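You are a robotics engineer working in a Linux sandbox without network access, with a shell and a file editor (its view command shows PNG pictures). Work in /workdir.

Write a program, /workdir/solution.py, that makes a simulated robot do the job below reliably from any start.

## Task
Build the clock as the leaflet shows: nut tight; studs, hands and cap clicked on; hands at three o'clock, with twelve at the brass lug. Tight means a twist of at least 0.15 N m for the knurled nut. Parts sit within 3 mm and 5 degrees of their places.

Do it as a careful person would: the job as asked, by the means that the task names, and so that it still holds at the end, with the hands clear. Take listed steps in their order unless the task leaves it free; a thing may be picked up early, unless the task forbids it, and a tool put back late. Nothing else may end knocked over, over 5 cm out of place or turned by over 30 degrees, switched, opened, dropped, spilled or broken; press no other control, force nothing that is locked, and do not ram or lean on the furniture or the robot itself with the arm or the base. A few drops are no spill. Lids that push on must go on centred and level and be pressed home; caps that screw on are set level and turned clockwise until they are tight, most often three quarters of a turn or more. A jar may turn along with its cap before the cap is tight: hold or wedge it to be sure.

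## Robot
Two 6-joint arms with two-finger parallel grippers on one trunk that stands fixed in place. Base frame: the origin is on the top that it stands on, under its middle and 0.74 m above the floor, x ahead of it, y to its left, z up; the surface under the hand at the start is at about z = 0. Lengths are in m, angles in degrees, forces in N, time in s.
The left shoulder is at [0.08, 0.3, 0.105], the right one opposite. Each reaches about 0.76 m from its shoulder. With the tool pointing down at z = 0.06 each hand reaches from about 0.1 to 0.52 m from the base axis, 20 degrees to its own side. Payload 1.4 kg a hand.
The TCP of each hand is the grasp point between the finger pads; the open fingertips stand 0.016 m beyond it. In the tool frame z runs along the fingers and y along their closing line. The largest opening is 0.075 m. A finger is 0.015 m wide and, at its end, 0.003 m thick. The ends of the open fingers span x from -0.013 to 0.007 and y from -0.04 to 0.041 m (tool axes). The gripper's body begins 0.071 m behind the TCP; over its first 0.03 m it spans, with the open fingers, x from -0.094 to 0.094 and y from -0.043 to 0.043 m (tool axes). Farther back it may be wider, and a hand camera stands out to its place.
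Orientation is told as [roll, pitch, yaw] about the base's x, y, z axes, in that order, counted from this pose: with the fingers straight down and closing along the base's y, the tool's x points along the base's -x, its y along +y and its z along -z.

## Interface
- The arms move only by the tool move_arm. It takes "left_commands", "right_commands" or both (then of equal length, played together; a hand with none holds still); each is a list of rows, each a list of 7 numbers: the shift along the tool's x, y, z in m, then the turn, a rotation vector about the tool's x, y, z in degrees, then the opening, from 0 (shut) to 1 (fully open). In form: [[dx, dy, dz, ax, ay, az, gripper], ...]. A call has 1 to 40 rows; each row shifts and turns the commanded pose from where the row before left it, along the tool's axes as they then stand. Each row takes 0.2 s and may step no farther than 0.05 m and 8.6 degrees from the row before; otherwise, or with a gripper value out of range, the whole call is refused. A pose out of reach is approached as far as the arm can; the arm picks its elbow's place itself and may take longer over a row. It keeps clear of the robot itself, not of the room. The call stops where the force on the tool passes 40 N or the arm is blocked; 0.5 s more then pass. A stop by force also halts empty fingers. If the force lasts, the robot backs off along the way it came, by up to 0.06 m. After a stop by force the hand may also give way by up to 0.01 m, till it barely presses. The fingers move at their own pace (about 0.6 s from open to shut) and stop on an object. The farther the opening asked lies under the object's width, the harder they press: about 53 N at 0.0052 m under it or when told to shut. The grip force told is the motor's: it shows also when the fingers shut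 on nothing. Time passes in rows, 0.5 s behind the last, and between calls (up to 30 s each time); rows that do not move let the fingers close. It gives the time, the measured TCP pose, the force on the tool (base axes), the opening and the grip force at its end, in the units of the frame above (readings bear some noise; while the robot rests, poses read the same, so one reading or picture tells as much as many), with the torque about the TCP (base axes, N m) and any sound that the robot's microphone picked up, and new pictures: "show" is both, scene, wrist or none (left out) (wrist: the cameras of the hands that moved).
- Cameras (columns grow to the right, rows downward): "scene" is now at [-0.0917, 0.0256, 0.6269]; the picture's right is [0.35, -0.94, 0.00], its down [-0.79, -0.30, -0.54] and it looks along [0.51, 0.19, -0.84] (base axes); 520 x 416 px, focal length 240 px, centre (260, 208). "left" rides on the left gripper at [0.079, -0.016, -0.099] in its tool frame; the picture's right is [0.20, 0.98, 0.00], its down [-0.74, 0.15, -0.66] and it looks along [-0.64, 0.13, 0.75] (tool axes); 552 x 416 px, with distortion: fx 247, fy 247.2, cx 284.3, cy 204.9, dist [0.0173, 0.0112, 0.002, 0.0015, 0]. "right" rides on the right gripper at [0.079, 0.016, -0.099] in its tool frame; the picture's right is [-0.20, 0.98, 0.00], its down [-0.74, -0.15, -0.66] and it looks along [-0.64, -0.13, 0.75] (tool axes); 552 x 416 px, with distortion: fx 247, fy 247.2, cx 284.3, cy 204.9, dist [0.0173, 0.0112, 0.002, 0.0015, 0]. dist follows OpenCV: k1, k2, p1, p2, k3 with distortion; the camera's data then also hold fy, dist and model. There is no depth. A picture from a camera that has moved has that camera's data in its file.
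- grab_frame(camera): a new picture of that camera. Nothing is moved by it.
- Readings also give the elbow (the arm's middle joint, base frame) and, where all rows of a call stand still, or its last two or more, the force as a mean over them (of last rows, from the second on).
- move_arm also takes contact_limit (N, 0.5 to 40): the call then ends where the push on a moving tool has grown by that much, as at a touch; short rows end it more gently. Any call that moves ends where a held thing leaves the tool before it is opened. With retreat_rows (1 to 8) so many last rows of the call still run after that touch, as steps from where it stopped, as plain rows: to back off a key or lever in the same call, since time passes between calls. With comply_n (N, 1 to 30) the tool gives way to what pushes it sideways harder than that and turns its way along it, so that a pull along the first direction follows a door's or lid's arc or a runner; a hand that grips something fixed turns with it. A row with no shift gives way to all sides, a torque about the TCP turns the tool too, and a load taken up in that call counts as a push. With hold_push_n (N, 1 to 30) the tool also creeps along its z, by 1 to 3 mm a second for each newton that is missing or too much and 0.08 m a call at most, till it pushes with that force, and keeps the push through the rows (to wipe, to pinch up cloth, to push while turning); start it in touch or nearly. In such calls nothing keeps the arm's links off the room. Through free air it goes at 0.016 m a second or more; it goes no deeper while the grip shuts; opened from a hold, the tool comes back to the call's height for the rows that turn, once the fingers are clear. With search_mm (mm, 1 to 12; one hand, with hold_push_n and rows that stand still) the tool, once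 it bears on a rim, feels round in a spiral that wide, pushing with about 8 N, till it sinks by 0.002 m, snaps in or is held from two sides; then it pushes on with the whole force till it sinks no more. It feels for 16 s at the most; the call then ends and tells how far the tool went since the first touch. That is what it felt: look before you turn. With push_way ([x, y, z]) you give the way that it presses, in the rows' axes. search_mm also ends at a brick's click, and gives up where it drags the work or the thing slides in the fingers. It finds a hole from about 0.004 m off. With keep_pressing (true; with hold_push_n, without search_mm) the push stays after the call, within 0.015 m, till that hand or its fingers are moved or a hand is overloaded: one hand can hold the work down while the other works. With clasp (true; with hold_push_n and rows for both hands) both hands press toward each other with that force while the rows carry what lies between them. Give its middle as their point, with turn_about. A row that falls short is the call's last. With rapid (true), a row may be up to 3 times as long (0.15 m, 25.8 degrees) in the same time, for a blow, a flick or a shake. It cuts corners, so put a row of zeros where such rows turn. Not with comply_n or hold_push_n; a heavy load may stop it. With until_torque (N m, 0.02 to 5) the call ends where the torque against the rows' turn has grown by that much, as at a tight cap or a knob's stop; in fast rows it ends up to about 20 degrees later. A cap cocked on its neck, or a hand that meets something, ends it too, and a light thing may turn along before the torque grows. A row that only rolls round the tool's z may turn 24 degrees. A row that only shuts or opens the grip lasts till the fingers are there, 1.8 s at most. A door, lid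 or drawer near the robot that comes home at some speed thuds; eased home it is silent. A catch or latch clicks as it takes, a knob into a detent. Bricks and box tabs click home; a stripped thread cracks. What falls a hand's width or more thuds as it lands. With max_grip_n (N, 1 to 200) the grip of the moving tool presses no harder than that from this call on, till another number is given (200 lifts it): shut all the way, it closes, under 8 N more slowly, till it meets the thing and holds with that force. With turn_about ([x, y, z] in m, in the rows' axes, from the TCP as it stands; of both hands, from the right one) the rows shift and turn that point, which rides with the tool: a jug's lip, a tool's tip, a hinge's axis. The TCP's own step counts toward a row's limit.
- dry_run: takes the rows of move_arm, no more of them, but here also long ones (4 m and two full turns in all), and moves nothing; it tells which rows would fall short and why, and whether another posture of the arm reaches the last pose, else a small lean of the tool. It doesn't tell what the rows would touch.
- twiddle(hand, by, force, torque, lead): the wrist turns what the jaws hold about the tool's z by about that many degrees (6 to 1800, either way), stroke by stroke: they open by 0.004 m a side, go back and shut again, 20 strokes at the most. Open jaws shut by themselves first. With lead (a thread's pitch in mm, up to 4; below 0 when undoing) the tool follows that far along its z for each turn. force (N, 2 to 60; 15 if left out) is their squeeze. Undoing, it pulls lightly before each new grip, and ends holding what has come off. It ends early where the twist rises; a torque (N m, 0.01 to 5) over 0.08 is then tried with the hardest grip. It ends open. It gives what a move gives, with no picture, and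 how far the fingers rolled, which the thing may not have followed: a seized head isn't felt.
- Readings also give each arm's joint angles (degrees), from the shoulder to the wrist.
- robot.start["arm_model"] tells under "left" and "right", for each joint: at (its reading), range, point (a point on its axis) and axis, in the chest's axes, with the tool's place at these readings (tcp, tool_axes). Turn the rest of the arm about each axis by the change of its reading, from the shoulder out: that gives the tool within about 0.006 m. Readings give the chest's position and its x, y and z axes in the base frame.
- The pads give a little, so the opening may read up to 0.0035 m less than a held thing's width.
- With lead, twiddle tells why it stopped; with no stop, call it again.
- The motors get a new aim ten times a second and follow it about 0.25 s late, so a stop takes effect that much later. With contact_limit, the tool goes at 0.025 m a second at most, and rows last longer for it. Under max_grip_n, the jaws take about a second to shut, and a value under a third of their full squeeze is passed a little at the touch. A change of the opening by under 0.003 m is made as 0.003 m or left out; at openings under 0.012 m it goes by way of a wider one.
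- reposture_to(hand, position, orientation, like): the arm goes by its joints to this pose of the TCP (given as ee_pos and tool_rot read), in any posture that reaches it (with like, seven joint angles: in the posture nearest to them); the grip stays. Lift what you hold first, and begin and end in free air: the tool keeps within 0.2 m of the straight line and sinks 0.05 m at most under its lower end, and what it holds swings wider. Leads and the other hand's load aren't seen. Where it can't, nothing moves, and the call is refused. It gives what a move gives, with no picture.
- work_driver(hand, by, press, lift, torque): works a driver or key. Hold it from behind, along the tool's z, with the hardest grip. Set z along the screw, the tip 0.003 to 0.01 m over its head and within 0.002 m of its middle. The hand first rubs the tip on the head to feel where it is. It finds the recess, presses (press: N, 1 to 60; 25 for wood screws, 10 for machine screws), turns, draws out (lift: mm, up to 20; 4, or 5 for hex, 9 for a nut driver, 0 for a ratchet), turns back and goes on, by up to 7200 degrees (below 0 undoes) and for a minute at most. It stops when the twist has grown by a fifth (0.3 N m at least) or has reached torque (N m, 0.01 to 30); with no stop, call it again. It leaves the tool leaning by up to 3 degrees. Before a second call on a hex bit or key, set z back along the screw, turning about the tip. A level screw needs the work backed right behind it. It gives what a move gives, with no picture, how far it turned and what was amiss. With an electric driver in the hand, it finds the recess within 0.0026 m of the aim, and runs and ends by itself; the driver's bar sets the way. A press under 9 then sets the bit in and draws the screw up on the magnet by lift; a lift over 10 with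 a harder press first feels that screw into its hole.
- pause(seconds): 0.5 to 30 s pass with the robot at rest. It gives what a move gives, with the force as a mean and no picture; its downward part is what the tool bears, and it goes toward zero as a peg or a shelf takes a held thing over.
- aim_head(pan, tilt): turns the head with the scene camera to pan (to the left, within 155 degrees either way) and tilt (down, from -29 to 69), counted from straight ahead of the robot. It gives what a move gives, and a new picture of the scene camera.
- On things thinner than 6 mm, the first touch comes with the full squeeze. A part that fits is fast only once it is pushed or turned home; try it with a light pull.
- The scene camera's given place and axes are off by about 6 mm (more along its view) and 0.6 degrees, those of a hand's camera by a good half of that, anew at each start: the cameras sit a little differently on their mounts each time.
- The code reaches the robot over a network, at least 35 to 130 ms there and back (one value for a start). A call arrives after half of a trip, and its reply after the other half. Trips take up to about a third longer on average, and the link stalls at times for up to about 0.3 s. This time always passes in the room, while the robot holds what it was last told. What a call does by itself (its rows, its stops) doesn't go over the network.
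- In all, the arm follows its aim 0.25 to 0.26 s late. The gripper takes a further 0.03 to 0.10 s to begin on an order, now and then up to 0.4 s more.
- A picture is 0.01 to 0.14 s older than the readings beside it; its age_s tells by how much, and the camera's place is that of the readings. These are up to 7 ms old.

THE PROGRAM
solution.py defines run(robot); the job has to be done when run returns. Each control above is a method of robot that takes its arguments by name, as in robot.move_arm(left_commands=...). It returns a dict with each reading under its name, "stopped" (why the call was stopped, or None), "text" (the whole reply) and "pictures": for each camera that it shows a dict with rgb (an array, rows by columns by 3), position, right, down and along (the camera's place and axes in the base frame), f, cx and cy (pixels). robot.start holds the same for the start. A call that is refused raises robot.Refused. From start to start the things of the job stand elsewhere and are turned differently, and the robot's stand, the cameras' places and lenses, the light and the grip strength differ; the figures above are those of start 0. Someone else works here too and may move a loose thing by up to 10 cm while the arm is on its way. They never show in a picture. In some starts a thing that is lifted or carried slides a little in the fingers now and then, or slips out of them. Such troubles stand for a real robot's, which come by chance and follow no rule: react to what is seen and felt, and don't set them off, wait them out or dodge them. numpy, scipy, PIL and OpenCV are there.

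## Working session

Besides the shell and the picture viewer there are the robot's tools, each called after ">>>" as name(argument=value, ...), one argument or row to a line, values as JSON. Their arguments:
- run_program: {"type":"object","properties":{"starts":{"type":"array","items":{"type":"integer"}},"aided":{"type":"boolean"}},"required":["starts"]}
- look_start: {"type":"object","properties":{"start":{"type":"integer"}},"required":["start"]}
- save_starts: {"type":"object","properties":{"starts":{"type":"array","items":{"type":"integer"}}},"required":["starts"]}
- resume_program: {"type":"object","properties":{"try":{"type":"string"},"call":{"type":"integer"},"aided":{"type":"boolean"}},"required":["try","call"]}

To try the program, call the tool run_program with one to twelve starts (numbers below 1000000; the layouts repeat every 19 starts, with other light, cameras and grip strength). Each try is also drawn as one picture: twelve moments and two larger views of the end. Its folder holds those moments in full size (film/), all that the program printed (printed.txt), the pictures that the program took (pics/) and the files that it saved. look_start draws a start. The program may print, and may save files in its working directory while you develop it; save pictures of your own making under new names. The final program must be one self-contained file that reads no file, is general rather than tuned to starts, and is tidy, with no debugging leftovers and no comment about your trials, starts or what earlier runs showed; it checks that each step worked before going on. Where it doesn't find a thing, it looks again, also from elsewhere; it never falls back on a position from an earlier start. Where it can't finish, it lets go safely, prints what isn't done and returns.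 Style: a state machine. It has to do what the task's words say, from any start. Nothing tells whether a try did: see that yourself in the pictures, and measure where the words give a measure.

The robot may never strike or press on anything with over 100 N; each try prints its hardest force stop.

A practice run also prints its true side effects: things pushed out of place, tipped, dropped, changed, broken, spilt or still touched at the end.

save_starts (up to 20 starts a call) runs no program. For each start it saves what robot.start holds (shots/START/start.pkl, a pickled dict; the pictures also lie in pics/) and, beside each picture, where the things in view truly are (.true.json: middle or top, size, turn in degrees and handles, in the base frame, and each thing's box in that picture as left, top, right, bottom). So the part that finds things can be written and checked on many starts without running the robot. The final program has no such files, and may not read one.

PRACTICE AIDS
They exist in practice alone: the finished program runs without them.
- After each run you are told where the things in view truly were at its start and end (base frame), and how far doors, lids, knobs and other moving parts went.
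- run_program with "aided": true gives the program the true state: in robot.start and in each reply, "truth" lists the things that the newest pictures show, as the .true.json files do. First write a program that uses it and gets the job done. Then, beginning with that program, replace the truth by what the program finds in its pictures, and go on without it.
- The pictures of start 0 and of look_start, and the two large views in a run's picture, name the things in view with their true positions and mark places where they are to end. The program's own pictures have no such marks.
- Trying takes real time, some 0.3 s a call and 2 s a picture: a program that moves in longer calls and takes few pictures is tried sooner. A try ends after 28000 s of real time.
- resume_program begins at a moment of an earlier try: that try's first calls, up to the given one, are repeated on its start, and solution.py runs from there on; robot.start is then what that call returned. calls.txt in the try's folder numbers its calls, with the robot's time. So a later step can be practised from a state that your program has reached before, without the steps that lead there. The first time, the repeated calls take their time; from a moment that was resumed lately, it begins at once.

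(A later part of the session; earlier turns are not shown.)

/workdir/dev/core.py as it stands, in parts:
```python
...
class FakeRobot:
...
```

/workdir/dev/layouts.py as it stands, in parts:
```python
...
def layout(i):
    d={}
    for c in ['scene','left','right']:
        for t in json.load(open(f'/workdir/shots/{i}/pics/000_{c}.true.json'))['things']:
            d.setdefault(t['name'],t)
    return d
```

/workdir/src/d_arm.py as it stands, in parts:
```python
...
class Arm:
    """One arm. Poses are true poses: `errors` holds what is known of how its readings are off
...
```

```bash
cd /workdir && cat src/e_rig.py dev/rec.py dev/build.sh
```

```text
# ---------------------------------------------------------------- the work bench and the arms' skills

UNSURE = np.array([10, 10, 6, 2, 2, 3]) * POSE_UNITS
KNOWN = np.array([5, 5, 3, 0.8, 0.8, 2]) * POSE_UNITS
LYING = np.array([5, 5, 0.3, 0.1, 0.1, 5]) * POSE_UNITS


def spiral(pitch, count):
    """Evenly spread places round a middle, the nearest first."""
    index = np.arange(count)
    return pitch * 0.55 * np.sqrt(index)[:, None] * np.c_[np.cos(2.4 * index), np.sin(2.4 * index)]


class Rig:
    """Both arms, their calibration, and what is known of the things on the table."""

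    def __init__(self, robot):
        self.robot = robot
        self.left, self.right = Arm(robot, 'left'), Arm(robot, 'right')
        self.calibration = Calibration([self.left, self.right])
        self.places = {}
        self.fitted = []

    @property
    def case(self):
        return self.calibration.mark('case')

    def other(self, arm):
        return self.right if arm is self.left else self.left

    # -- keeping clear

    def obstacles(self, without=()):
        """Upright cylinders (x, y, radius, top) round the things on the table."""
        shapes = {'case': [(0, 0, 73, 42), (95, 0, 30, 9)], 'face': [(0, 0, 86, 39)],
                  'board': [(0, 0, 88, 28)] + [(x, y, 30, 28) for x in (-66, 66) for y in (-58, 58)],
                  'movement': [(-4, 0, 43, 17), (0, 0, 6, 54)]}
        if 'movement' in self.fitted:
            shapes['case'].append((0, 0, 12, 68))
        if 'face' in self.fitted:
            shapes['case'].append((0, 0, 86, 47))
        if 'hour hand' in self.fitted:
            shapes['case'] += [(30, 0, 40, 62), (0, -20, 24, 54)]
        found = []
        for name, pose in {**self.places, 'case': self.case}.items():
            if name in shapes and name not in without and name not in self.fitted:
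                found += [(*carry(pose, (x * MM, y * MM, 0))[:2], radius * MM, top * MM)
                          for x, y, radius, top in shapes[name]]
        return np.array(found).reshape(-1, 4)

    def clearance(self, arm, joints, without=()):
        """How far the hand and forearm keep from the table, the things on it and the robot itself."""
        hull = arm.hull(joints)
        hand, moving = hull[:len(arm.HULL)], hull[:len(arm.HULL) + 4]
        fixed = [(0, 0, 0.05, 1)] + [(*each.pivots[0, :2], 0.065, 0.15) for each in (self.left, self.right)]
        posts = np.vstack([self.obstacles(without), fixed])
        across = np.linalg.norm(moving[:, None, :2] - posts[:, :2], axis=2) - posts[:, 2]
        gaps = np.hypot(np.maximum(across, 0), np.maximum(moving[:, 2:3] - posts[:, 3], 0)) - moving[:, 3:]
        upper = hull[-5:]
        own = np.linalg.norm(hand[:, None, :3] - upper[:, :3], axis=2) - hand[:, 3:] - upper[:, 3]
        return min(gaps.min(), own.min(), (moving[1:, 2] - moving[1:, 3]).min())

    def free(self, arm, tool, without=(), margin=4 * DEG, gap=0.005):
        joints = arm.posture(tool)
        return arm.margin(joints) > margin and self.clearance(arm, joints, without) > gap

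    def aloft(self, arm, tool, height):
        """A posture with the fingertips straight above where they are at this pose, leaning out if it is far."""
        tip = tip_of(tool)
        for lean in np.arange(0, 46, 5) * DEG:
            tilt = turn(*(-lean * level(arm.bearing(tip) + np.pi / 2)))
            joints = arm.posture(frame((*tip[:2], max(height, tip[2]))) @ tilt @ frame(-tip) @ tool)
            if arm.margin(joints) > 3 * DEG:
                return joints
        raise Setback('the %s hand cannot get above the place' % arm.side)

    def travel(self, arm, tool, hang=0.0):
        """Go to a pose, just high enough over what lies on the way."""
        goal = self.aloft(arm, tool, 0)
        way = np.array([tip_of(arm.tool_at(joints)) for joints in np.linspace(arm.joints, goal, 14)])
        posts = self.obstacles()
        near = (np.linalg.norm(way[:, None, :2] - posts[:, :2], axis=2) < posts[:, 2] + 0.07).any(0)
        height = posts[near, 3].max(initial=0.02) + hang + 0.016
        stops = [self.aloft(arm, arm.tool, height)] * int(way[0, 2] < height - 0.004)
        stops += [self.aloft(arm, tool, height)] * int(way[-1, 2] < height - 0.004) + [goal]
        for joints in stops:
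            if not arm.swing(joints, rest=int(joints is goal)):
                raise Setback('the %s hand was stopped on its way' % arm.side)

    def park(self, arm):
        yaw = (70 if arm is self.left else -10) * DEG
        goal = upright(arm.pivots[0] * [1, 1, 0] + 0.25 * level(yaw) + 0.13 * UP, yaw)
        if norm(arm.tool[:3, 3] - goal[:3, 3]) > 0.03:
            self.travel(arm, goal)

    def view(self, arm, point, height, turned=0.0, back=0.0):
        """Look at a point from fingertips at this height, the camera turned about it from the arm's bearing."""
        self.park(self.other(arm))
        for extra in np.array([0, 30, -30, 60, -60, 90, -90, 120, -120]) * DEG:
            yaw = arm.bearing(point) + turned + extra
            tool = upright((*(point[:2] - back * level(yaw)[:2]), height), yaw)
            try:
                joints = self.aloft(arm, tool, 0)
            except Setback:
                continue
            if self.clearance(arm, joints) > 0.01:
                self.travel(arm, tool)
                return arm.look()
        raise Setback('the %s hand cannot look at the place' % arm.side)

    # -- calibration

    def see_fingers(self, arm):
        picture = arm.look()
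        picture.cover = [carry(arm.tool, piece) for piece in gripper_shape(arm.opening, tips=False)]
        fit = fit_model(picture, fingertips(arm.opening), arm.tool, [4, 4, 4, 0.05, 0.05, 0.05] * POSE_UNITS, reach=16)
        return fit.quality > 0.75 and self.calibration.saw_fingers(arm, picture, fit)

    def see_mark(self, arm, picture, name, model, first=False):
        guess = self.calibration.mark(name)
        if first:
            fit = max((fit_model(picture, model, guess @ turn(z=yaw * DEG), UNSURE, reach=45)
                       for yaw in (-7, -3.5, 0, 3.5, 7)), key=lambda fit: fit.quality)
        else:
            fit = fit_model(picture, model, guess, KNOWN, reach=12)
        log('mark', arm.side, name, fit.quality, difference(guess, fit.pose) / POSE_UNITS)
        return fit.quality > 0.55 and self.calibration.saw_mark(arm, name, picture, fit)

    def calibrate(self, arm, name, model):
        """Look at a thing that stands still from several sides, to learn how the arm's readings are off."""
        seen = 0
        for turned, height, back in ((0, 0.1, 0), (70, 0.08, 0.02), (-70, 0.08, 0.02), (0, 0.065, 0.02)):
            picture = self.view(arm, self.calibration.mark(name)[:3, 3], height, turned * DEG, back)
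            seen += self.see_mark(arm, picture, name, model, first=not seen)
        return seen >= 3

    # -- setting a held part in

    def feel_in(self, arm, held, seat, mouth, sink, pitch, tries=14):
        """Peck round the expected place until the held part sinks past the mouth (mm above its seat)."""
        def tool(offset, height):
            return seat @ shift(*offset, height * MM) @ inverse(held)

        arm.lower(tool((0, 0), mouth + 3), (9, 4, 0))
        for offset in spiral(pitch * MM, tries):
            arm.glide(tool(offset, mouth + 4), tool(offset, mouth + 2), pace=0.006, rest=0)
            arm.correct(tool(offset, mouth + 2), 0.5)
            before = pp(inverse(seat) @ arm.tool @ held)
            arm.glide(tool(offset, mouth - sink - 2), pace=0.003)
            now = inverse(seat) @ arm.tool @ held
            log('peck', offset / MM, before, '->', pp(now))
            if now[2, 3] < (mouth - sink + 1.5) * MM:
                return offset
        return None

# ---- development recorder
import pickle, traceback, os
np.set_printoptions(suppress=True, linewidth=200, precision=2)
_LOG, _CALLS, _FITS, _MOVES = [], [], [], []
_BASE = [0]
def ncall(): return _BASE[0] + len(_CALLS)
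def log(*a):
    _LOG.append('[%d] ' % ncall() + ' '.join(('%.2f' % x) if isinstance(x, float) else str(x) for x in a))
def pp(pose):
    return '%s %s' % ((pose[:3, 3] / MM).round(1), Rotation.from_matrix(pose[:3, :3]).as_euler('xyz', degrees=True).round(1))
def true_pose(name, i=0):
    t = ROBOT.truth[name][i]
    return frame(np.r_[t['centre'][:2], t['foot_top_z'][0]]) @ turn(z=t['yaw'] * DEG)
def truth(name):
    return [(t['centre'], t['yaw'], t['tilt'], t['foot_top_z']) for t in ROBOT.truth.get(name, [])]
def state(arm, tag=''):
    r = arm.reply; s = arm.side
    log(tag, s, 'tip', (tip_of(arm.tool) / MM).round(1), 'F', r[s + '_force'], 'T', r[s + '_ft_torque'], 'open %.1f' % (r[s + '_opening'] / MM), r[s + '_finger_force'])
class Recorder:
    def __init__(self, robot):
        self._r = robot; self.start = robot.start; self.Refused = robot.Refused; self.truth = {}; self._see(robot.start)
    def _see(self, reply):
        names = {}
        for t in reply.get('truth') or []: names.setdefault(t['name'], []).append(t)
        self.truth.update(names)
    def __getattr__(self, name):
        def call(**kw):
            reply = getattr(self._r, name)(**kw); self._see(reply)
            slim = {k: v for k, v in reply.items() if k != 'pictures'}
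            slim['pictures'] = {c: {k: v for k, v in p.items() if k != 'rgb'} for c, p in (reply.get('pictures') or {}).items()}
            _CALLS.append((name, kw, slim))
            extra = [l for l in reply.get('text', '').split('\n') if l and not l.startswith(('time_s', 'left_', 'right_', 'chest', 'head pan', 'stopped: None', 'stops so far', 'left joints allow', 'right joints allow'))]
            if extra and name not in ('grab_frame', 'aim_head'): log('  ~', name, ' | '.join(extra)[:330])
            return reply
        return call
_fit_model = fit_model
def fit_model(picture, solids, guess, spread, *a, **k):
    fit = _fit_model(picture, solids, guess, spread, *a, **k)
    _FITS.append(dict(call=picture.call, pose=picture.pose, cover=[c.astype(np.float32) for c in picture.cover] , solids=solids, guess=guess, spread=spread, a=a, k=k, fit=fit))
    return fit
_init = Picture.__init__
def _new_init(self, data):
    _init(self, data); self.call = ncall()
Picture.__init__ = _new_init
_LOOKS = {}
_arm_look = Arm.look
def _new_look(self):
    p = _arm_look(self); _LOOKS[ncall()] = dict(pose=p.pose, cover=[c.astype(np.float32) for c in p.cover], tool=self.tool, opening=self.opening); return p
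Arm.look = _new_look
def checkpoint(rig, tag=''):
    d = dict(call=ncall(), truth=ROBOT.truth, cal={k: v for k, v in rig.calibration.__dict__.items() if k != 'arms'},
             arms=[{k: v for k, v in a.__dict__.items() if k != 'robot'} for a in (rig.left, rig.right)],
             rig={k: v for k, v in rig.__dict__.items() if k not in ('robot', 'left', 'right', 'calibration') and not callable(v)})
    for a in d['arms']: a['reply'] = {k: v for k, v in a['reply'].items() if k != 'pictures'}
    pickle.dump(d, open('ck_%d.pkl' % ncall(), 'wb')); log('=== checkpoint', tag)
def restore(cls, robot, path):
    d = pickle.load(open(path, 'rb')); _BASE[0] = d['call']; ROBOT.truth = {**d['truth'], **ROBOT.truth}
    rig = cls.__new__(cls); rig.__dict__.update(d['rig']); rig.robot = robot
    rig.left, rig.right = arms = [Arm.__new__(Arm) for _ in range(2)]
    for a, x in zip(arms, d['arms']): a.__dict__.update(x); a.robot = robot
    rig.calibration = Calibration(arms); rig.calibration.__dict__.update(d['cal'])
    return rig
_run = run
def run(robot):
    global ROBOT
    ROBOT = Recorder(robot)
    try: _run(ROBOT)
    except Exception: log(traceback.format_exc()); print(traceback.format_exc()[-600:])
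    open('log.txt', 'w').write('\n'.join(_LOG) + '\n')
    seen = {}
    for f in _FITS: f['fit'] = tuple(f['fit']); f['solids'] = seen.setdefault(id(f['solids']), (f['solids'], [tuple(s) for s in f['solids']]))[1]
    pickle.dump(dict(base=_BASE[0], calls=_CALLS, fits=_FITS, looks=_LOOKS, start={k: v for k, v in robot.start.items() if k != 'pictures'}), open('rec.pkl', 'wb'))
#!/bin/bash
# usage: build.sh extra.py...   -> solution.py = src/*.py + extras
cd /workdir; cat src/*.py "$@" > solution.py; python -c "import ast;ast.parse(open('/workdir/solution.py').read())"
```

```bash
cd /workdir && cat dev/x5.py dev/x6lib.py dev/x7.py dev/xcommon.py
```

```text
RESUME = None
def relay_spot(rig):
    X, Y = np.meshgrid(np.arange(0.12, 0.45, 0.005), np.arange(-0.2, 0.2, 0.005)); o = rig.obstacles()
    cl = (np.hypot(X[..., None] - o[:, 0], Y[..., None] - o[:, 1]) - o[:, 2]).min(-1)
    ok = (np.hypot(X - .06, Y - .3) < .41) & (np.hypot(X - .06, Y + .3) < .44)
    k = np.where(ok, np.minimum(cl, 0.07) + 0.15 * np.minimum(np.hypot(X, Y), 0.25), -1); j = np.unravel_index(k.argmax(), k.shape)
    log('spot', X[j], Y[j], cl[j]); return np.array([X[j], Y[j], 0])
def setup(robot):
    rig = Rig(robot); L, R, cal = rig.left, rig.right, rig.calibration
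    rig.see_fingers(L); rig.see_fingers(R)
    cal.add_mark('case', true_pose('clock case') @ turn(z=90 * DEG) @ shift(-0.02)); cal.add_mark('board', true_pose('peg board'))
    rig.places = dict(board=cal.mark('board'), face=true_pose('poured clock face') @ turn(z=90 * DEG), movement=true_pose('clock movement') @ turn(z=90 * DEG) @ shift(0.004))
    rig.calibrate(R, 'board', BOARD); rig.calibrate(L, 'case', CASE)
    rig.places['board'] = cal.mark('board')
    for a in (L, R): log('errors', a.errors / np.r_[[DEG] * 6, [MM] * 6, [DEG] * 3])
    return rig
def relay_movement(rig):
    L, R = rig.left, rig.right; m = rig.places['movement']; spot = relay_spot(rig); best = None
    for lean in (0, 10, 20, 28):
        for roll in sorted(range(-90, 91, 15), key=abs):
            g = upright((0, 0, 0.021), R.bearing(m[:3, 3]) + roll * DEG - heading(m), lean * DEG)
            if not (rig.free(R, m @ g, ['movement'], gap=0.012) and rig.free(R, shift(z=0.035) @ m @ g, ['movement'])): continue
            for h in (0, -30, 20, -60, -90, -120):
                put = frame(spot) @ turn(z=h * DEG)
                if rig.free(R, put @ g, ['movement']) and rig.free(L, upright(spot, h * DEG), ['movement']): best = g, put; break
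            if best: break
        if best: break
    log('plan', lean, roll, h); g, put = best
    rig.park(L); rig.travel(R, shift(z=0.04) @ m @ g)
    f = fit_model(R.look(), MOVEMENT, m, LYING * 2, reach=25); log('movement', f.quality, pp(f.pose), truth('clock movement')); m = f.pose
    R.grip = 0.4; R.lower(m @ g, (8, 0)); R.set_grip(0); state(R, 'grip'); del rig.places['movement']
    rig.travel(R, shift(z=0.01) @ put @ g, 0.021)
    R.glide(shift(z=-0.003) @ put @ g, pace=0.004); state(R, 'touch')
    R.set_grip(0.035); R.glide(shift(z=0.04) @ put @ g); R.grip = 1.0; rig.places['movement'] = put; rig.park(R)
def fit_movement(rig):
    L = rig.left; m = rig.places['movement']; g = upright((-0.004, 0, 0.005), 0)
    rig.travel(L, shift(z=0.05) @ m @ g)
    f = fit_model(L.look(), MOVEMENT, m, LYING, reach=25); m = f.pose; log('movement', f.quality, pp(m), truth('clock movement'))
    L.lower(m @ g, (16, 6, 0)); L.set_grip(0); state(L, 'grip')
    f = fit_model(L.look(), MOVEMENT, m, LYING, reach=5); held = inverse(L.tool) @ f.pose; log(f.quality, pp(held)); del rig.places['movement']
    seat = rig.case @ shift(z=FLOOR * MM)
    rig.travel(L, shift(z=0.025) @ seat @ inverse(held), 0.005)
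    p = L.look(); f = fit_model(p, MOVEMENT, L.tool @ held, [2, 2, 0.3, 0.3, 0.3, 1] * POSE_UNITS, reach=5, ground='floor'); log(f.quality, difference(L.tool @ held, f.pose) / POSE_UNITS); held = inverse(L.tool) @ f.pose
    c = fit_model(p, CASE + untraced(placed(MOVEMENT, inverse(rig.case) @ f.pose)), rig.case, KNOWN, reach=5); log('case', c.quality, difference(rig.case, c.pose) / POSE_UNITS)
    seat = rig.case @ shift(*difference(rig.case, c.pose)[:2], FLOOR * MM) @ turn(z=difference(rig.case, c.pose)[5])
    o = rig.feel_in(L, held, seat, 9, 6, 0.9)
    L.glide(seat @ shift(*o, -0.003) @ inverse(held), pace=0.004); log(pp(inverse(seat) @ L.tool @ held))
    L.set_grip(0.068); L.glide(shift(z=0.06) @ L.tool); L.grip = 1.0
    p = L.look(); log(truth('clock movement'), truth('clock case')); rig.fitted.append('movement')
def see_face(rig):
    L = rig.left; f = rig.places['face']
    p = rig.view(L, f[:3, 3], 0.09, back=0.01)
    fit = max((fit_model(p, FACE, f @ turn(z=a * DEG), LYING, reach=15) for a in (-6, -3, 0, 3, 6)), key=lambda f: f.quality)
    log('face', fit.quality, pp(fit.pose), truth('poured clock face')); rig.places['face'] = fit.pose
def plan_face(rig, arms):
    face, plans = rig.places['face'], []
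    turned = wrap(heading(rig.case) - heading(face), np.pi / 2)
    for arm in arms:
        for side in (1, -1):
            puts = [y for y in np.arange(-120, 141, 5) * DEG if rig.free(arm, sideways(rig.case[:3, 3] + 0.061 * UP - 0.065 * level(y), y, 7 * DEG, side), ['case', 'face'], 3 * DEG, 0.003)]
            for y in np.arange(-120, 141, 5) * DEG:
                if not puts: break
                put = min(puts, key=lambda p: abs(p - y - turned)); off = abs(put - y - turned)
                if off > 40 * DEG: continue
                for dip in (12, 17, 22, 26, 30):
                    if rig.free(arm, sideways(face[:3, 3] + 0.002 * UP - 0.067 * level(y), y, dip * DEG, side), ['face']):
                        plans.append((dip + off / DEG + 10 * (off > 3 * DEG), arm.side, side, y, dip * DEG, y + turned if off < 3 * DEG else put)); break
    plans.sort(); log('plans', [(round(p[0]), p[1], p[2], *np.degrees(p[3:]).round()) for p in plans[:6]])
    return plans[0][1:]
def carry_face(rig, arms):
    name, side, yaw, dip, put = plan_face(rig, arms); A = getattr(rig, name); W = rig.other(A); face = rig.places['face']
    rig.park(W)
    pinch = sideways(face[:3, 3] + 0.002 * UP - 0.067 * level(yaw), yaw, dip, side); before = pinch @ shift(z=-0.035)
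    A.grip = 0.032 / FULL_OPENING
    A.swing(rig.aloft(A, A.tool, 0.15)); A.swing(A.posture(shift(z=0.10) @ before))
    A.glide(before); A.correct(before); A.glide(pinch, pace=0.008); state(A, 'at rim'); log(difference(pinch, A.tool) / POSE_UNITS); A.look()
    A.glide(shift(z=0.010) @ pinch, rest=0); A.grip = 0.0
    A.glide(frame(0.008 * level(yaw) + 0.085 * UP) @ pinch, pace=0.008); state(A, 'lifted'); A.look(); log(truth('poured clock face'), truth('drying puck'))
    tip = tip_of(pinch); A.swing(A.posture(sideways((*tip[:2], 0.11), yaw, 7 * DEG, side)))
    held = inverse(sideways((0, 0, 0), yaw, 0, side)) @ frame(0.066 * level(yaw) - 0.004 * UP) @ turn(z=heading(face))
    hover = sideways(rig.case[:3, 3] + 0.10 * UP - 0.066 * level(put), put, 7 * DEG, side); del rig.places['face']
    A.swing(A.posture(hover)); state(A, 'hover')
    c = rig.case[:3, 3]; y = W.bearing(c); W.grip = 1.0
    W.swing(rig.aloft(W, upright(c - 0.04 * level(y), y), 0.145))
    p = W.look(); g = A.tool @ held
    fit = max((fit_model(p, FACE, g @ turn(z=a * DEG), UNSURE, reach=25) for a in (-6, -3, 0, 3, 6)), key=lambda f: f.quality)
    log('face', fit.quality, difference(g, fit.pose) / POSE_UNITS, pp(fit.pose), truth('poured clock face')); held = inverse(A.tool) @ fit.pose
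    rig.held = held; rig.put = put; rig.holder = name; checkpoint(rig, 'face held')
def place_face(rig):
    A = getattr(rig, rig.holder); W = rig.other(A); held = rig.held; put = rig.put
    now = A.tool @ held; yaw = heading(now); yaw = heading(rig.case) if abs(wrap(yaw - heading(rig.case))) < 8 * DEG else yaw
    def goal(z, dip=6): return frame(rig.case[:3, 3] + z * MM * UP) @ turn(*(dip * DEG * level(put + np.pi / 2))) @ turn(z=yaw)
    A.lower(goal(70) @ inverse(held), (10, 4, 0))
    for z in (66, 58, 54):
        p = W.look(); g = A.tool @ held; fit = fit_model(p, FACE, g, [2, 2, 1, 1, 1, 2] * POSE_UNITS, reach=5)
        log('face', fit.quality, difference(g, fit.pose) / POSE_UNITS, pp(inverse(rig.case) @ fit.pose), truth('poured clock face')); held = inverse(A.tool) @ fit.pose
        A.lower(goal(z) @ inverse(held), (0,))
    A.glide(goal(46) @ inverse(held), pace=0.003); log(pp(inverse(rig.case) @ A.tool @ held)); W.look(); log(truth('poured clock face'))
    checkpoint(rig, 'face on sleeve')
    A.set_grip(0.03); W.look(); log(truth('poured clock face'))
    A.glide(frame(-0.035 * level(put) - 0.002 * UP) @ A.tool, pace=0.005); W.look(); log(truth('poured clock face'))
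    A.glide(shift(z=0.09) @ A.tool); checkpoint(rig, 'face released')
def run(robot):
    rig = setup(robot); relay_movement(rig); fit_movement(rig); checkpoint(rig, 'movement in'); see_face(rig); checkpoint(rig, 'face seen')
    carry_face(rig, [rig.right]); place_face(rig)
Part = namedtuple('Part', 'model width hold stock seat mouth truth')
def at(x, y, z, yaw=0): return shift(x * MM, y * MM, z * MM) @ turn(z=yaw * DEG)
PARTS = {'washer': Part(WASHER, 28, -0.5, at(-60, 58.8, 16), at(0, 0, 34), 11, 'washer'),
         'nut': Part(NUT, 24, 1, at(0, 58.8, 16), at(0, 0, 37), 8, 'knurled nut'),
         **{'stud %d' % i: Part(STUD, 14, 3, at(-66 + 44 * i, -61.4, 16), at(*PINS[i], 34), 7, 'hour stud') for i in range(4)},
         'hour hand': Part(HOUR_HAND, 16, 0.5, at(-70, 18.4, 16), at(0, 0, 45, -90), 7, 'hour hand'),
         'minute hand': Part(MINUTE_HAND, 16, 0.5, at(60, -21.4, 16, 180), at(0, 0, 52), 11, 'minute hand'),
         'cap': Part(CAP, 12.4, 2.5, at(60, 58.8, 16), at(0, 0, 58), 5, 'centre cap')}
def near(name, pose):
    ts = ROBOT.truth.get(PARTS[name].truth, [])
    if not ts: return None
    t = min(ts, key=lambda t: norm(np.array(t['centre'][:2]) - pose[:2, 3])); return (t['centre'], t['yaw'], t['tilt'], t['foot_top_z'])
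def relay_spot(rig):
    X, Y = np.meshgrid(np.arange(0.12, 0.45, 0.005), np.arange(-0.2, 0.2, 0.005)); o = rig.obstacles()
    cl = (np.hypot(X[..., None] - o[:, 0], Y[..., None] - o[:, 1]) - o[:, 2]).min(-1)
    ok = (np.hypot(X - .06, Y - .3) < .41) & (np.hypot(X - .06, Y + .3) < .44)
    k = np.where(ok, np.minimum(cl, 0.07) + 0.15 * np.minimum(np.hypot(X, Y), 0.25), -1); j = np.unravel_index(k.argmax(), k.shape)
    log('spot', X[j], Y[j], cl[j]); return np.array([X[j], Y[j], 0])
def grasps(arm, name, pose, leans=(0,), backward=False):
    for lean in leans:
        yaws = [0, np.pi][:1 + backward] if 'hand' in name else [arm.bearing(pose[:3, 3]) + r * DEG - heading(pose) for r in sorted(range(-105, 106, 15), key=abs)]
        for yaw in yaws: yield upright((0, 0, PARTS[name].hold * MM), yaw, lean * DEG)
def can(rig, arm, tool): return rig.free(arm, tool) and rig.free(arm, shift(z=0.03) @ tool)
def pick(rig, A, name, g):
    part = PARTS[name]; m = rig.places[name]; ground = 'board' if m[2, 3] > 0.01 else 'table'
    rig.park(rig.other(A)); A.grip = (part.width + 18) * MM / FULL_OPENING
    rig.travel(A, shift(z=0.03) @ m @ g)
    f = fit_model(A.look(), part.model, m, LYING, reach=25, ground=ground); log(name, f.quality, pp(f.pose), near(name, f.pose))
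    m = frame(f.pose[:3, 3] * [1, 1, 0] + m[2, 3] * UP) @ turn(z=heading(f.pose) if 'hand' in name else heading(m))
    A.lower(m @ g, (12, 4)); A.set_grip(0); state(A, 'grip')
    f = fit_model(A.look(), part.model, m, LYING, reach=5, ground=ground); held = inverse(A.tool) @ f.pose; log(f.quality, pp(held), near(name, f.pose))
    A.glide(shift(z=0.025) @ A.tool, pace=0.008); state(A, 'lifted')
    f = fit_model(A.look(), part.model, A.tool @ held, [2, 2, 0.3, 0.3, 0.3, 3] * POSE_UNITS, reach=5, ground=ground); log(f.quality, pp(inverse(A.tool) @ f.pose), near(name, f.pose))
    del rig.places[name]
    return held
def fetch(rig, name):
    L, R = rig.left, rig.right; part = PARTS[name]
    rig.places[name] = m = rig.places['board'] @ part.stock
    g = next((g for g in grasps(L, name, m) if can(rig, L, m @ g)), None)
    if g is None:
        spot = relay_spot(rig)
        g, put = next((g, put) for g in grasps(R, name, m, (0, 10, 20), True) if can(rig, R, m @ g)
                      for put in (frame(spot) @ turn(z=R.bearing(spot) + r * DEG - heading(g @ frame(axes=TOOL_DOWN))) for r in sorted(range(-105, 106, 15), key=abs))
                      if can(rig, R, put @ g) and any(can(rig, L, put @ h) for h in grasps(L, name, put)))
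        held = pick(rig, R, name, g)
        rig.travel(R, shift(z=0.012) @ put @ inverse(held), 0.003)
        R.glide(shift(z=-0.004) @ put @ inverse(held), pace=0.004); state(R, 'touch'); log(pp(R.tool @ held))
        R.set_grip((part.width + 18) * MM); R.glide(shift(z=0.035) @ put @ g)
        f = fit_model(R.look(), part.model, put, LYING, reach=15); log('put', f.quality, pp(f.pose), near(name, f.pose))
        rig.places[name] = m = put
        g = next(g for g in grasps(L, name, m) if can(rig, L, m @ g))
    return pick(rig, L, name, g)
def assembly(rig):
    s = CLAMPS + placed(FACE, shift(z=RIM * MM)) + [Solid(domed(2.8, FACE_TOP, PIN_TOP - 0.5, 1.8, PIN_TOP + 0.5, x, y), 'brass') for x, y in PINS]
    return s + [Solid(cylinder(4.75, FACE_TOP, 44.8), 'brass'), Solid(cylinder(3.25, 44.8, 51.6), 'white'), Solid(cylinder(2, 51.6, 62.9), 'steel')]
def hover(rig, name, held):
    L = rig.left; part = PARTS[name]; seat = rig.case @ part.seat
    if 'hand' not in name:
        yaw = L.bearing(seat[:3, 3]); seat = frame(seat[:3, 3]) @ turn(z=yaw - heading(frame(axes=TOOL_DOWN) @ held) * -1)
    top = (PIN_TOP if 'stud' in name else SHAFT_TOP) * MM - seat[2, 3]
    rig.travel(L, shift(z=top + 0.008) @ seat @ inverse(held), 0.003)
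    p = L.look(); f = fit_model(p, part.model, L.tool @ held, [2, 2, 0.3, 0.3, 0.3, 3] * POSE_UNITS, reach=5, ground='blue'); log('in hand', f.quality, difference(L.tool @ held, f.pose) / POSE_UNITS, near(name, f.pose))
    c = fit_model(p, assembly(rig) + untraced(placed(part.model, inverse(rig.case) @ f.pose)), rig.case, KNOWN, reach=5); log('case', c.quality, difference(rig.case, c.pose) / POSE_UNITS)
    return shift(*(carry(c.pose, part.seat[:3, 3]) - seat[:3, 3])) @ seat, top
def snap(rig, name):
    L = rig.left; part = PARTS[name]
    held = fetch(rig, name); seat, top = hover(rig, name, held); tool = seat @ inverse(held)
    L.lower(shift(z=(part.mouth + 2) * MM) @ tool, (4,), 0.4 * MM); L.look(); log(pp(inverse(seat) @ L.tool @ held), near(name, seat)); rig.held = held; rig.seat = seat; checkpoint(rig, name + ' above')
    for z in (part.mouth - 2, part.mouth - 5, -1):
        L.glide(shift(z=z * MM) @ tool, pace=0.003); log(z, pp(inverse(seat) @ L.tool @ held))
    L.look(); log(near(name, seat))
    for f in (4, 8, 12, 17, 24):
        L.glide(shift(z=-0.001) @ tool, push=f, pace=0.01); log('push', f, pp(inverse(seat) @ L.tool @ held), L.reply['left_force'])
        if 'click' in L.reply['text']: break
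    L.look(); log(near(name, seat))
    L.glide(L.tool); L.set_grip((part.width + 16) * MM); L.glide(shift(z=0.04) @ L.tool); L.look(); log(near(name, seat)); rig.fitted.append(name); checkpoint(rig, name + ' on')
def run(robot):
    rig = restore(Rig, robot, '/workdir/runs/016_start11/ck_211.pkl'); L, R = rig.left, rig.right
    c = rig.c; b = L.bearing(c)
    def tool(a, z=40.5): return upright(c + (z - 0.8) * MM * UP, b + a * DEG)
    L.set_grip(0, max_grip_n=200); L.glide(*[tool(a) for a in np.linspace(95, -18, 16)[1:]]); state(L); L.glide(tool(-14)); L.set_grip(0.04); L.glide(shift(z=0.04) @ L.tool); checkpoint(rig, 'nut tight')
    for name in ('stud 0', 'stud 1', 'hour hand', 'minute hand', 'cap'): snap(rig, name)

def true_pose(name, i=0):
    t = ROBOT.truth[name][i]
    return frame(np.r_[t['centre'][:2], t['foot_top_z'][0]]) @ turn(z=t['yaw'] * DEG)
def truth(name):
    return [(t['centre'], t['yaw'], t['tilt'], t['foot_top_z']) for t in ROBOT.truth[name]]
LOOSE = np.array([10, 10, 6, 2, 2, 3]) * POSE_UNITS
TIGHT = np.array([3, 3, 1.5, 0.4, 0.4, 1]) * POSE_UNITS
def state(arm, tag=''):
    r = arm.reply; s = arm.side
    log(tag, s, 'tip', (tip_of(arm.tool) / MM).round(1), 'lag', (arm.read_tool()[:3, 3] - arm.aim[:3, 3]) / MM, 'F', r[s + '_force'], 'T', r[s + '_ft_torque'], 'open', r[s + '_opening'], r[s + '_finger_force'])
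def go(arm, tool):
    q = arm.posture(tool)
    if arm.margin(q) < 1 * DEG: raise RuntimeError('unreachable ' + pp(tool))
    arm.swing(q)
def fingers(arm, cal):
    p = arm.look(); p.cover = [carry(arm.tool, x) for x in gripper_shape(arm.opening, False)]
    f = fit_model(p, fingertips(arm.opening), arm.tool, np.array([4, 4, 4, .05, .05, .05]) * POSE_UNITS, reach=16)
    ok = f.quality > 0.75 and cal.saw_fingers(arm, p, f)
    log('fingers', arm.side, f.quality, ok, arm.errors[9:12] / MM)
def mark(arm, cal, name, model, first=False):
    p = arm.look(); g = cal.mark(name)
    if first: f = max((fit_model(p, model, g @ turn(z=a * DEG), LOOSE, reach=45) for a in (-7, -3.5, 0, 3.5, 7)), key=lambda f: f.quality)
    else: f = fit_model(p, model, g, TIGHT * 2, reach=12)
    ok = f.quality > 0.55 and cal.saw_mark(arm, name, p, f)
    seen = arm.camera_at(p.joints, arm.errors) @ inverse(p.pose) @ f.pose
    log('mark', arm.side, name, f.quality, ok, 'pre', difference(g, f.pose) / POSE_UNITS, 'post', difference(cal.mark(name), seen) / POSE_UNITS)
    return seen
def bearing(arm, p): return np.arctan2(p[1] - arm.pivots[0, 1], p[0] - arm.pivots[0, 0])
def along(a): return np.array([np.cos(a), np.sin(a), 0])
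UP = np.array([0, 0, 1.0])
def setup(robot, right=True):
    L, R = Arm(robot, 'left'), Arm(robot, 'right'); cal = Calibration([L, R])
    fingers(L, cal); fingers(R, cal)
    cal.add_mark('case', true_pose('clock case') @ turn(z=90 * DEG) @ shift(-0.02)); cal.add_mark('board', true_pose('peg board'))
    c = cal.mark('case')[:3, 3]; a = bearing(L, c)
    go(L, upright(c + 0.10 * UP, a)); mark(L, cal, 'case', CASE, True)
    for da, z in ((70, .08), (-70, .08), (0, 0.06)):
        go(L, upright(c + z * UP - 0.02 * along(a + da * DEG), a + da * DEG)); mark(L, cal, 'case', CASE)
    go(L, upright(c + 0.09 * UP, a)); fingers(L, cal)
    log('errors', L.errors / np.r_[[DEG] * 6, [MM] * 6, [DEG] * 3], pp(cal.mark('case')))
    return L, R, cal
def aloft(arm, tool, height):
    tip = tip_of(tool); a = bearing(arm, tip); top = np.r_[tip[:2], max(height, tip[2])]
    for lean in np.arange(0, 41, 5) * DEG:
        t = frame(top) @ turn(*(-lean * along(a + np.pi / 2))) @ frame(-tip) @ tool
        q = arm.posture(t)
        if arm.margin(q) > 4 * DEG: return q
    raise RuntimeError('no aloft')
def travel(arm, tool, height=0.09):
    if tip_of(arm.tool)[2] < height - 0.01: arm.swing(aloft(arm, arm.tool, height), rest=0)
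    arm.swing(aloft(arm, tool, height), rest=0)
    if tip_of(tool)[2] < height: arm.swing(arm.posture(tool))
def park(arm):
    if tip_of(arm.tool)[2] < 0.08: arm.swing(aloft(arm, arm.tool, 0.09), rest=0)
    arm.swing(arm.first)
def feasible(arm, tool, rise=0.035):
    return min(arm.margin(arm.posture(tool)), arm.margin(arm.posture(shift(z=rise) @ tool)))
def setup_right(R, cal):
    b = cal.mark('board')[:3, 3]; a = bearing(R, b)
    R.swing(aloft(R, upright(b, a), 0.10)); mark(R, cal, 'board', BOARD, True)
    for da, z in ((70, .075), (-70, .075)):
        R.swing(aloft(R, upright(b - 0.02 * along(a + da * DEG), a + da * DEG), z)); mark(R, cal, 'board', BOARD)
    log('errors', R.errors / np.r_[[DEG] * 6, [MM] * 6, [DEG] * 3], pp(cal.mark('board')))
FLAT = np.array([5, 5, 1, 0.1, 0.1, 5]) * POSE_UNITS
def relay_spot(cal):
    X, Y = np.meshgrid(np.arange(0.12, 0.45, 0.005), np.arange(-0.2, 0.2, 0.005)); P = np.stack([X, Y, 0 * X], -1)
    b = carry(inverse(cal.mark('board')), P); c = carry(inverse(cal.mark('case')), P); f = true_pose('poured clock face')[:3, 3]
    cl = np.minimum.reduce([np.hypot(np.maximum(abs(b[..., 0]) - .09, 0), np.maximum(abs(b[..., 1]) - .082, 0)), np.hypot(c[..., 0], c[..., 1]) - .085, np.hypot(c[..., 0] - .09, c[..., 1]) - .035, np.hypot(X - f[0], Y - f[1]) - .09])
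    ok = (np.hypot(X - .06, Y - .3) < .41) & (np.hypot(X - .06, Y + .3) < .44)
    k = np.where(ok, np.minimum(cl, 0.07) + 0.15 * np.minimum(np.hypot(X, Y), 0.25), -1); j = np.unravel_index(k.argmax(), k.shape)
    log('spot', P[j], cl[j]); return P[j]
def relay_movement(L, R, cal):
    m = true_pose('clock movement') @ turn(z=90 * DEG) @ shift(0.004); spot = relay_spot(cal)
    best = None
    for lean in (0, 10, 20, 28):
        for roll in sorted(range(-90, 91, 15), key=abs):
            g = upright((0, 0, 0.021), bearing(R, m[:3, 3]) + roll * DEG - heading(m), lean * DEG)
            if feasible(R, m @ g) < 5 * DEG: continue
            for h in (0, -30, 20, -60, -90, -120):
                put = frame(spot) @ turn(z=h * DEG)
                if feasible(R, put @ g) > 8 * DEG and feasible(L, upright(spot, h * DEG)) > 8 * DEG: best = g, put; break
            if best: break
        if best: break
    log('plan', lean, roll, h); g, put = best
    R.grip = 1.0; travel(R, shift(z=0.04) @ m @ g)
    p = R.look(); f = fit_model(p, MOVEMENT, m, LOOSE / 2, reach=25); log('movement', f.quality, pp(f.pose), truth('clock movement')); m = f.pose
    R.grip = 0.4; R.glide(m @ g); R.settle(m @ g, 0.001); R.set_grip(0); state(R, 'grip')
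    R.glide(shift(z=0.03) @ m @ g); travel(R, shift(z=0.02) @ put @ g); R.look(); log(truth('clock movement'))
    R.glide(shift(z=-0.01) @ put @ g, pace=0.004, contact_limit=4); state(R, 'touch')
    R.set_grip(0.035); R.glide(shift(z=0.04) @ put @ g); R.look(); log(pp(put), truth('clock movement')); park(R)
    return put
```

```bash
cd /workdir && cat dev/core.py dev/show.py dev/layouts.py dev/t15.py && python dev/layouts.py | head -40
```

```text
import sys,pickle,json,glob,os
sys.path.insert(0,'/workdir/dev')
def _load(*names):
    for n in names: exec(compile(open(f'/workdir/src/{n}.py').read(),f'/workdir/src/{n}.py','exec'),globals())
_load(*sorted(os.path.basename(f)[:-3] for f in glob.glob('/workdir/src/*.py')))
np.set_printoptions(suppress=True,linewidth=200,precision=4)
from base import rpy2R, R2rpy, Kin as OldKin
def save(name,im): cv2.imwrite('/workdir/pics/'+name,np.ascontiguousarray(np.clip(im,0,255).astype(np.uint8)[...,::-1]))
def grid(ims,cols):
    ims=list(ims); h=max(i.shape[0] for i in ims); w=max(i.shape[1] for i in ims)
    ims=[cv2.copyMakeBorder(i,0,h-i.shape[0],0,w-i.shape[1],0) for i in ims]
    while len(ims)%cols: ims.append(np.zeros_like(ims[0]))
    return np.vstack([np.hstack(ims[i:i+cols]) for i in range(0,len(ims),cols)])
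def logs(run): return pickle.load(open(f'/workdir/runs/{run}/log.pkl','rb'))
def shots(d,side,tag):
    for e in d['L' if side=='left' else 'R']:
        if e.get('tag')==tag and side in e['rep']['pictures']:
            r=e['rep']; c=Picture(r['pictures'][side]); c.rep=r; c.side=side
            c.tool=frame(r[side+'_ee_pos'],rpy2R(r[side+'_tool_rot'])); c.q=np.radians(r[side+'_joint angles'])[[0,1,3,4,5,6]]; c.opening=r[side+'_opening']
            yield c
def overlay(pic,items,scale=3,box=None,pad=15,rot=True,ground='table'):
    "items: list of (solids,pose)"
    im=cv2.resize(np.clip(pic.rgb*1.15,0,255).astype(np.uint8),None,fx=scale,fy=scale,interpolation=cv2.INTER_CUBIC); allp=[]
    for solids,pose in items:
        e=visible_edges(pic,solids,pose,ground)
        if e is None: continue
        o,pl=edge_offsets(pic,e,e.pixels,1); allp.append(e.pixels)
        for u,oo,p in zip(e.pixels,o,pl):
            col=(0,255,255) if abs(oo)<0.6 and p>0.4 else (255,255,0) if abs(oo)<1.2 and p>0.4 else (255,0,255)
            cv2.circle(im,tuple(np.round(((u+.5)*scale-.5)*16).astype(int)),12,col,-1,cv2.LINE_AA,4)
    if box is None and allp:
        a=np.concatenate(allp); box=np.r_[a.min(0)-pad,a.max(0)+pad]
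    if box is not None:
        b=(np.maximum(box,0)*scale).astype(int); im=im[b[1]:b[3],b[0]:b[2]]
    return np.ascontiguousarray(im[::-1,::-1] if rot else im)
def topview(pic,pose,z,half,res=0.0003):
    n=int(half/res); a=-np.arange(-n,n+1)*res
    X,Y=np.meshgrid(a,a,indexing='ij')
    return pic.sample(pic.project(carry(pose,np.stack([X,Y,np.full_like(X,z)],-1))))
def carry(pose, points): return np.asarray(points, float)[...,:3] @ pose[:3, :3].T + pose[:3, 3]
def calib(model,P,free,views,spread,iters=4,window=1.5,ground='table',verbose=True):
    "views: list of [pic,pose,(prior pose)]; model(P,pic)->solids"
    P=dict(P); spread=np.asarray(spread,float)
    for it in range(iters):
        H=np.eye(len(free))*0.02; g=np.zeros(len(free)); Q=[]
        for v in views:
            p=v[0]; S=model(P,p)
            f=fit_model(p,S,v[2] if len(v)>2 else v[1],spread,ground=ground); v[1]=f.pose; Q.append(f.quality)
            D=[model({**P,k:P[k]+0.01},p) for k in free]
            S2=[s._replace(corners=np.hstack([s.corners]+[(d[i].corners-s.corners)/0.01 for d in D])) for i,s in enumerate(S)]
            e=visible_edges(p,S2,f.pose,ground)
            if e is None: continue
            o,pl=edge_offsets(p,e,e.pixels,window); X=e.points[:,:3]
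            J=[(p.project(carry(nudge(f.pose,0.01*u*spread),X))-e.pixels)/0.01 for u in np.eye(6)]
            J+=[(p.project(carry(f.pose,X+0.01*e.points[:,3+3*k:6+3*k]))-e.pixels)/0.01 for k in range(len(free))]
            J=np.einsum('nk,jnk->nj',e.normals,np.array(J)); w=pl**2/(1+(o/(0.6*window))**2)**2
            A=J.T*w@J; b=J.T@(w*o); A[:6,:6]+=np.eye(6)
            if len(v)>2: b[:6]-=difference(v[2],f.pose)/spread
            K=A[6:,:6]@np.linalg.inv(A[:6,:6]); H+=A[6:,6:]-K@A[:6,6:]; g+=b[6:]-K@b[:6]
        dx=np.linalg.solve(H,g)
        for k,x in zip(free,dx): P[k]+=float(np.clip(x*1.3,-1.5,1.5))
        if verbose and (it==iters-1 or it==0): print('q',np.mean(Q).round(3),np.min(Q).round(2),{k:round(P[k],2) for k in free})
    return P
def paints(views,model,names=None):
    acc={}
    for v in views:
        p=v[0]; S=model(p); lab=np.zeros((p.height,p.width),np.uint8)
        for n,s in enumerate(S,1): fill(lab,silhouette(p,carry(v[1],s.corners),np.ptp(s.corners[:,2])==0)[1],n)
        if p.cover: lab[cover_mask(p)]=255
        for n,s in enumerate(S,1):
            m=cv2.erode((lab==n).astype(np.uint8),np.ones((3,3)))>0
            if m.sum()>3: acc.setdefault(s.paint,[]).append(np.median(p.rgb[m],0))
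    for k,a in acc.items(): print(k,np.percentile(a,[10,50,90],axis=0).round().astype(int).tolist())
RUN5=['005_start0','005_start7','005_start1','005_start3','005_start9','005_start13']
class FakeRobot:
    def __init__(s,i=0): s.start=pickle.load(open(f'/workdir/shots/{i}/start.pkl','rb'))
class Rec:
    def __init__(s,run):
        s.dir=sorted(glob.glob(f'/workdir/runs/{run}*'))[0]; d=pickle.load(open(s.dir+'/rec.pkl','rb')); s.calls=d['calls']; s.fits=d['fits']; s.start=d['start']; s.moves=d.get('moves'); s.looks=d.get('looks',{}); s.base=d.get('base',0); s.calls=[('',{},{'pictures':{}})]*s.base+s.calls
        files=sorted((f for f in glob.glob(s.dir+'/pics/*.png') if not os.path.basename(f).startswith('000')),key=lambda f:(int(os.path.basename(f).split('_')[0]),f))
        n=sum(len(c[2]['pictures']) for c in s.calls); files=files[len(files)-n:]
        s.file={}; k=0
        for i,(n,kw,r) in enumerate(s.calls,1):
            for c in sorted(r['pictures']):
                s.file[i]=files[k]; k+=1
    def pic(s,call):
        d=dict(list(s.calls[call-1][2]['pictures'].values())[-1]); d['rgb']=cv2.imread(s.file[call])[...,::-1]; p=Picture(d); p.call=call; p.rep=s.calls[call-1][2]; p.side=list(p.rep['pictures'])[-1]
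        if call in s.looks: p.pose=s.looks[call]['pose']; p.cover=s.looks[call]['cover']; p.tool=s.looks[call]['tool']
        for f in s.fits:
            if f['call']==call: p.pose=f['pose']; p.cover=f['cover']; break
        return p
    def at(s,call):
        out=[]
        for f in s.fits:
            if f['call']==call: out.append(dict(f,solids=[Solid(*x) for x in f['solids']],fit=Fit(*f['fit'])))
        return out
    def show(s,call,scale=2.5,which=None,**k):
        p=s.pic(call); fs=s.at(call)
        if which is not None: fs=[fs[i] for i in which]
        im=overlay(p,[(f['solids'],f['fit'].pose) for f in fs],scale,**k); cv2.putText(im,str(call),(4,14),0,0.5,(255,255,0),1); return im
    def truth(s,call,name):
        return [t for t in s.calls[call-1][2].get('truth') or [] if t['name']==name]
from core import *
import argparse
a=argparse.ArgumentParser(); a.add_argument('run'); a.add_argument('calls',type=int,nargs='+'); a.add_argument('-c',type=int,default=3); a.add_argument('-s',type=float,default=2.5); a.add_argument('-b',type=int,nargs=4); a.add_argument('-n',action='store_true'); a.add_argument('-w',type=int,nargs='+'); a.add_argument('-p',type=int,default=15)
a=a.parse_args(); r=Rec(a.run)
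save('a.png',grid([r.show(c,a.s,[] if a.n else a.w,box=None if a.b is None else np.array(a.b),pad=a.p) for c in a.calls],a.c))
import json,numpy as np
def layout(i):
    d={}
    for c in ['scene','left','right']:
        for t in json.load(open(f'/workdir/shots/{i}/pics/000_{c}.true.json'))['things']:
            d.setdefault(t['name'],t)
    return d
from core import *
from layouts import layout
import time
N={'case':'clock case','board':'peg board','face':'poured clock face','movement':'clock movement','leaflet':'clock leaflet'}
for i in range(19):
    rb=FakeRobot(i); p=Picture(rb.start['pictures']['scene']); d=layout(i); out=[]; t0=time.time()
    for k,v in OUTLINES.items():
        f=find_outline(p,*v); t=d[N[k]]; c=np.array(t['centre'][:2])
        if k=='case': c[0]-=.02
        if k=='leaflet': c-=0.0965*level((t['yaw']+90)*DEG)[:2]
        e=[norm(x[1][:2,3]-c)/MM for x in f]; j=int(np.argmin(e))
        ex=''
        if k=='board': ex=' %+.0f°'%(wrap(heading(f[j][1])-t['yaw']*DEG,np.pi)/DEG)
        if k=='leaflet': ex=' dx%+.0f %+.0f°'%((f[j][1][0,3]-c[0])/MM,wrap(heading(f[j][1])-(t['yaw']+90)*DEG,np.pi)/DEG)
        out.append('%s #%d %.2f/%.2f %.0fmm%s'%(k,j,f[j][0],f[1 if j==0 else 0][0],e[j],ex))
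    print(i,' | '.join(out),'%.1fs'%(time.time()-t0))
```

View /workdir/start0/pics/000_scene.png

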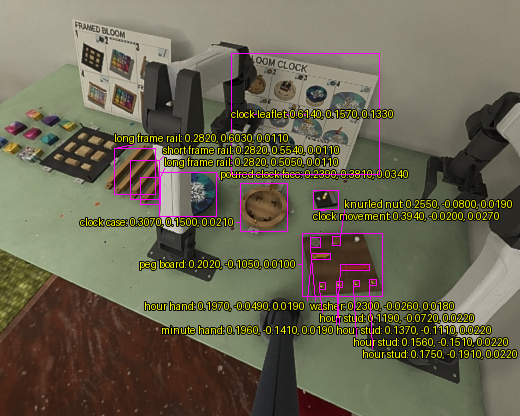

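```bash
cd /workdir/dev && cat > t16.py <<'E'
from core import *
from layouts import layout
N={'case':'clock case','board':'peg board','face':'poured clock face','movement':'clock movement','leaflet':'clock leaflet'}
for i in range(19):
    d=layout(i); print(i,' | '.join('%s %.0f %.0f %.0f°'%(k[:4],*(np.array(d[v]['centre'][:2])*1000),d[v]['yaw']+(90 if k!='board' else 0)) for k,v in N.items()))
print(sorted({n for i in range(19) for n in layout(i)}))
rb=FakeRobot(0); a=Arm(rb,'left'); print(np.degrees(a.limits), a.pivots, a.axes)
E
python t16.py; grep -h "torque" /workdir/runs/*/log.txt | grep '~' | cut -c1-260 | sort | uniq | head -8; ls /workdir/runs
```

```text
0 case 307 150 0° | boar 202 -105 -65° | face 239 381 1° | move 394 -20 121° | leaf 614 157 2°
1 case 357 150 0° | boar 307 -60 -83° | face 325 348 8° | move 462 -32 221° | leaf 676 197 -1°
2 case 357 150 0° | boar 245 -40 -97° | face 338 364 11° | move 462 -90 -78° | leaf 621 205 9°
3 case 357 100 0° | boar 401 -124 -92° | face 220 310 11° | move 494 43 -84° | leaf 649 26 -1°
4 case 357 150 0° | boar 180 -62 -119° | face 326 346 0° | move 384 -111 68° | leaf 623 175 16°
5 case 357 150 0° | boar 244 -45 -100° | face 242 386 1° | move 492 -46 193° | leaf 659 202 2°
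6 case 357 150 0° | boar 224 -102 -82° | face 386 338 10° | move 467 -94 83° | leaf 617 73 0°
7 case 307 50 0° | boar 235 -205 -117° | face 220 245 12° | move 408 -195 85° | leaf 529 122 0°
8 case 307 100 0° | boar 252 -142 -96° | face 219 314 -1° | move 478 -108 -75° | leaf 569 187 -12°
9 case 357 150 0° | boar 363 -40 -86° | face 317 363 -10° | move 305 -196 31° | leaf 651 251 -8°
10 case 357 100 0° | boar 368 -184 -95° | face 250 294 -15° | move 148 34 133° | leaf 615 147 11°
11 case 357 150 0° | boar 318 -85 -71° | face 387 367 -9° | move 500 4 115° | leaf 670 80 -3°
12 case 357 150 0° | boar 180 -78 -58° | face 256 348 20° | move 444 20 265° | leaf 628 201 4°
13 case 357 150 0° | boar 306 -48 -98° | face 375 345 11° | move 272 -272 153° | leaf 615 265 1°
14 case 357 150 0° | boar 268 -68 -74° | face 328 367 -15° | move 476 7 228° | leaf 666 25 2°
15 case 307 150 0° | boar 260 -56 -102° | face 283 364 -13° | move 163 -226 106° | leaf 563 92 9°
16 case 357 150 0° | boar 247 -117 -60° | face 372 354 29° | move 417 -27 253° | leaf 620 68 -2°
17 case 357 100 0° | boar 258 -163 -91° | face 265 317 12° | move 405 -120 -48° | leaf 608 203 -12°
18 case 307 150 0° | boar 162 -54 -105° | face 246 358 26° | move 394 -43 132° | leaf 582 173 -4°
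['centre cap', 'clock case', 'clock leaflet', 'clock movement', 'drying puck', 'hour hand', 'hour stud', 'knurled nut', 'long frame rail', 'minute hand', 'peg board', 'poured clock face', 'short frame rail', 'washer']
[[-148.  173.]
 [ -88.  118.]
 [   2.  175.]
 [ -88.   88.]
 [   2.  178.]
 [-118.  118.]] [[0.0599 0.2998 0.064 ]
 [0.0799 0.2996 0.1049]
 [0.1944 0.2989 0.3428]
 [0.4466 0.2972 0.3499]
 [0.4844 0.297  0.275 ]
 [0.444  0.2971 0.2406]] [[ 0.      0.     -1.    ]
 [ 0.0067  1.      0.    ]
 [ 0.0067  1.      0.    ]
 [ 0.0067  1.      0.    ]
 [ 0.9997 -0.0067 -0.0232]
 [ 0.0232  0.0044  0.9997]]
[212]   ~ move_arm stopped in row 14 (left hand): the torque grew by the amount asked; the commanded pose is now the measured one
002_start7
003_start0
004_start0
005_start0
005_start1
005_start13
005_start3
005_start7
005_start9
006_start13
007_start11
007_start15
008_start11
009_start11
010_start11
011_start11
011_start15
012_start11
013_start11
014_start11
015_start11
016_start11
017_start11
018_start11
019_start11
```

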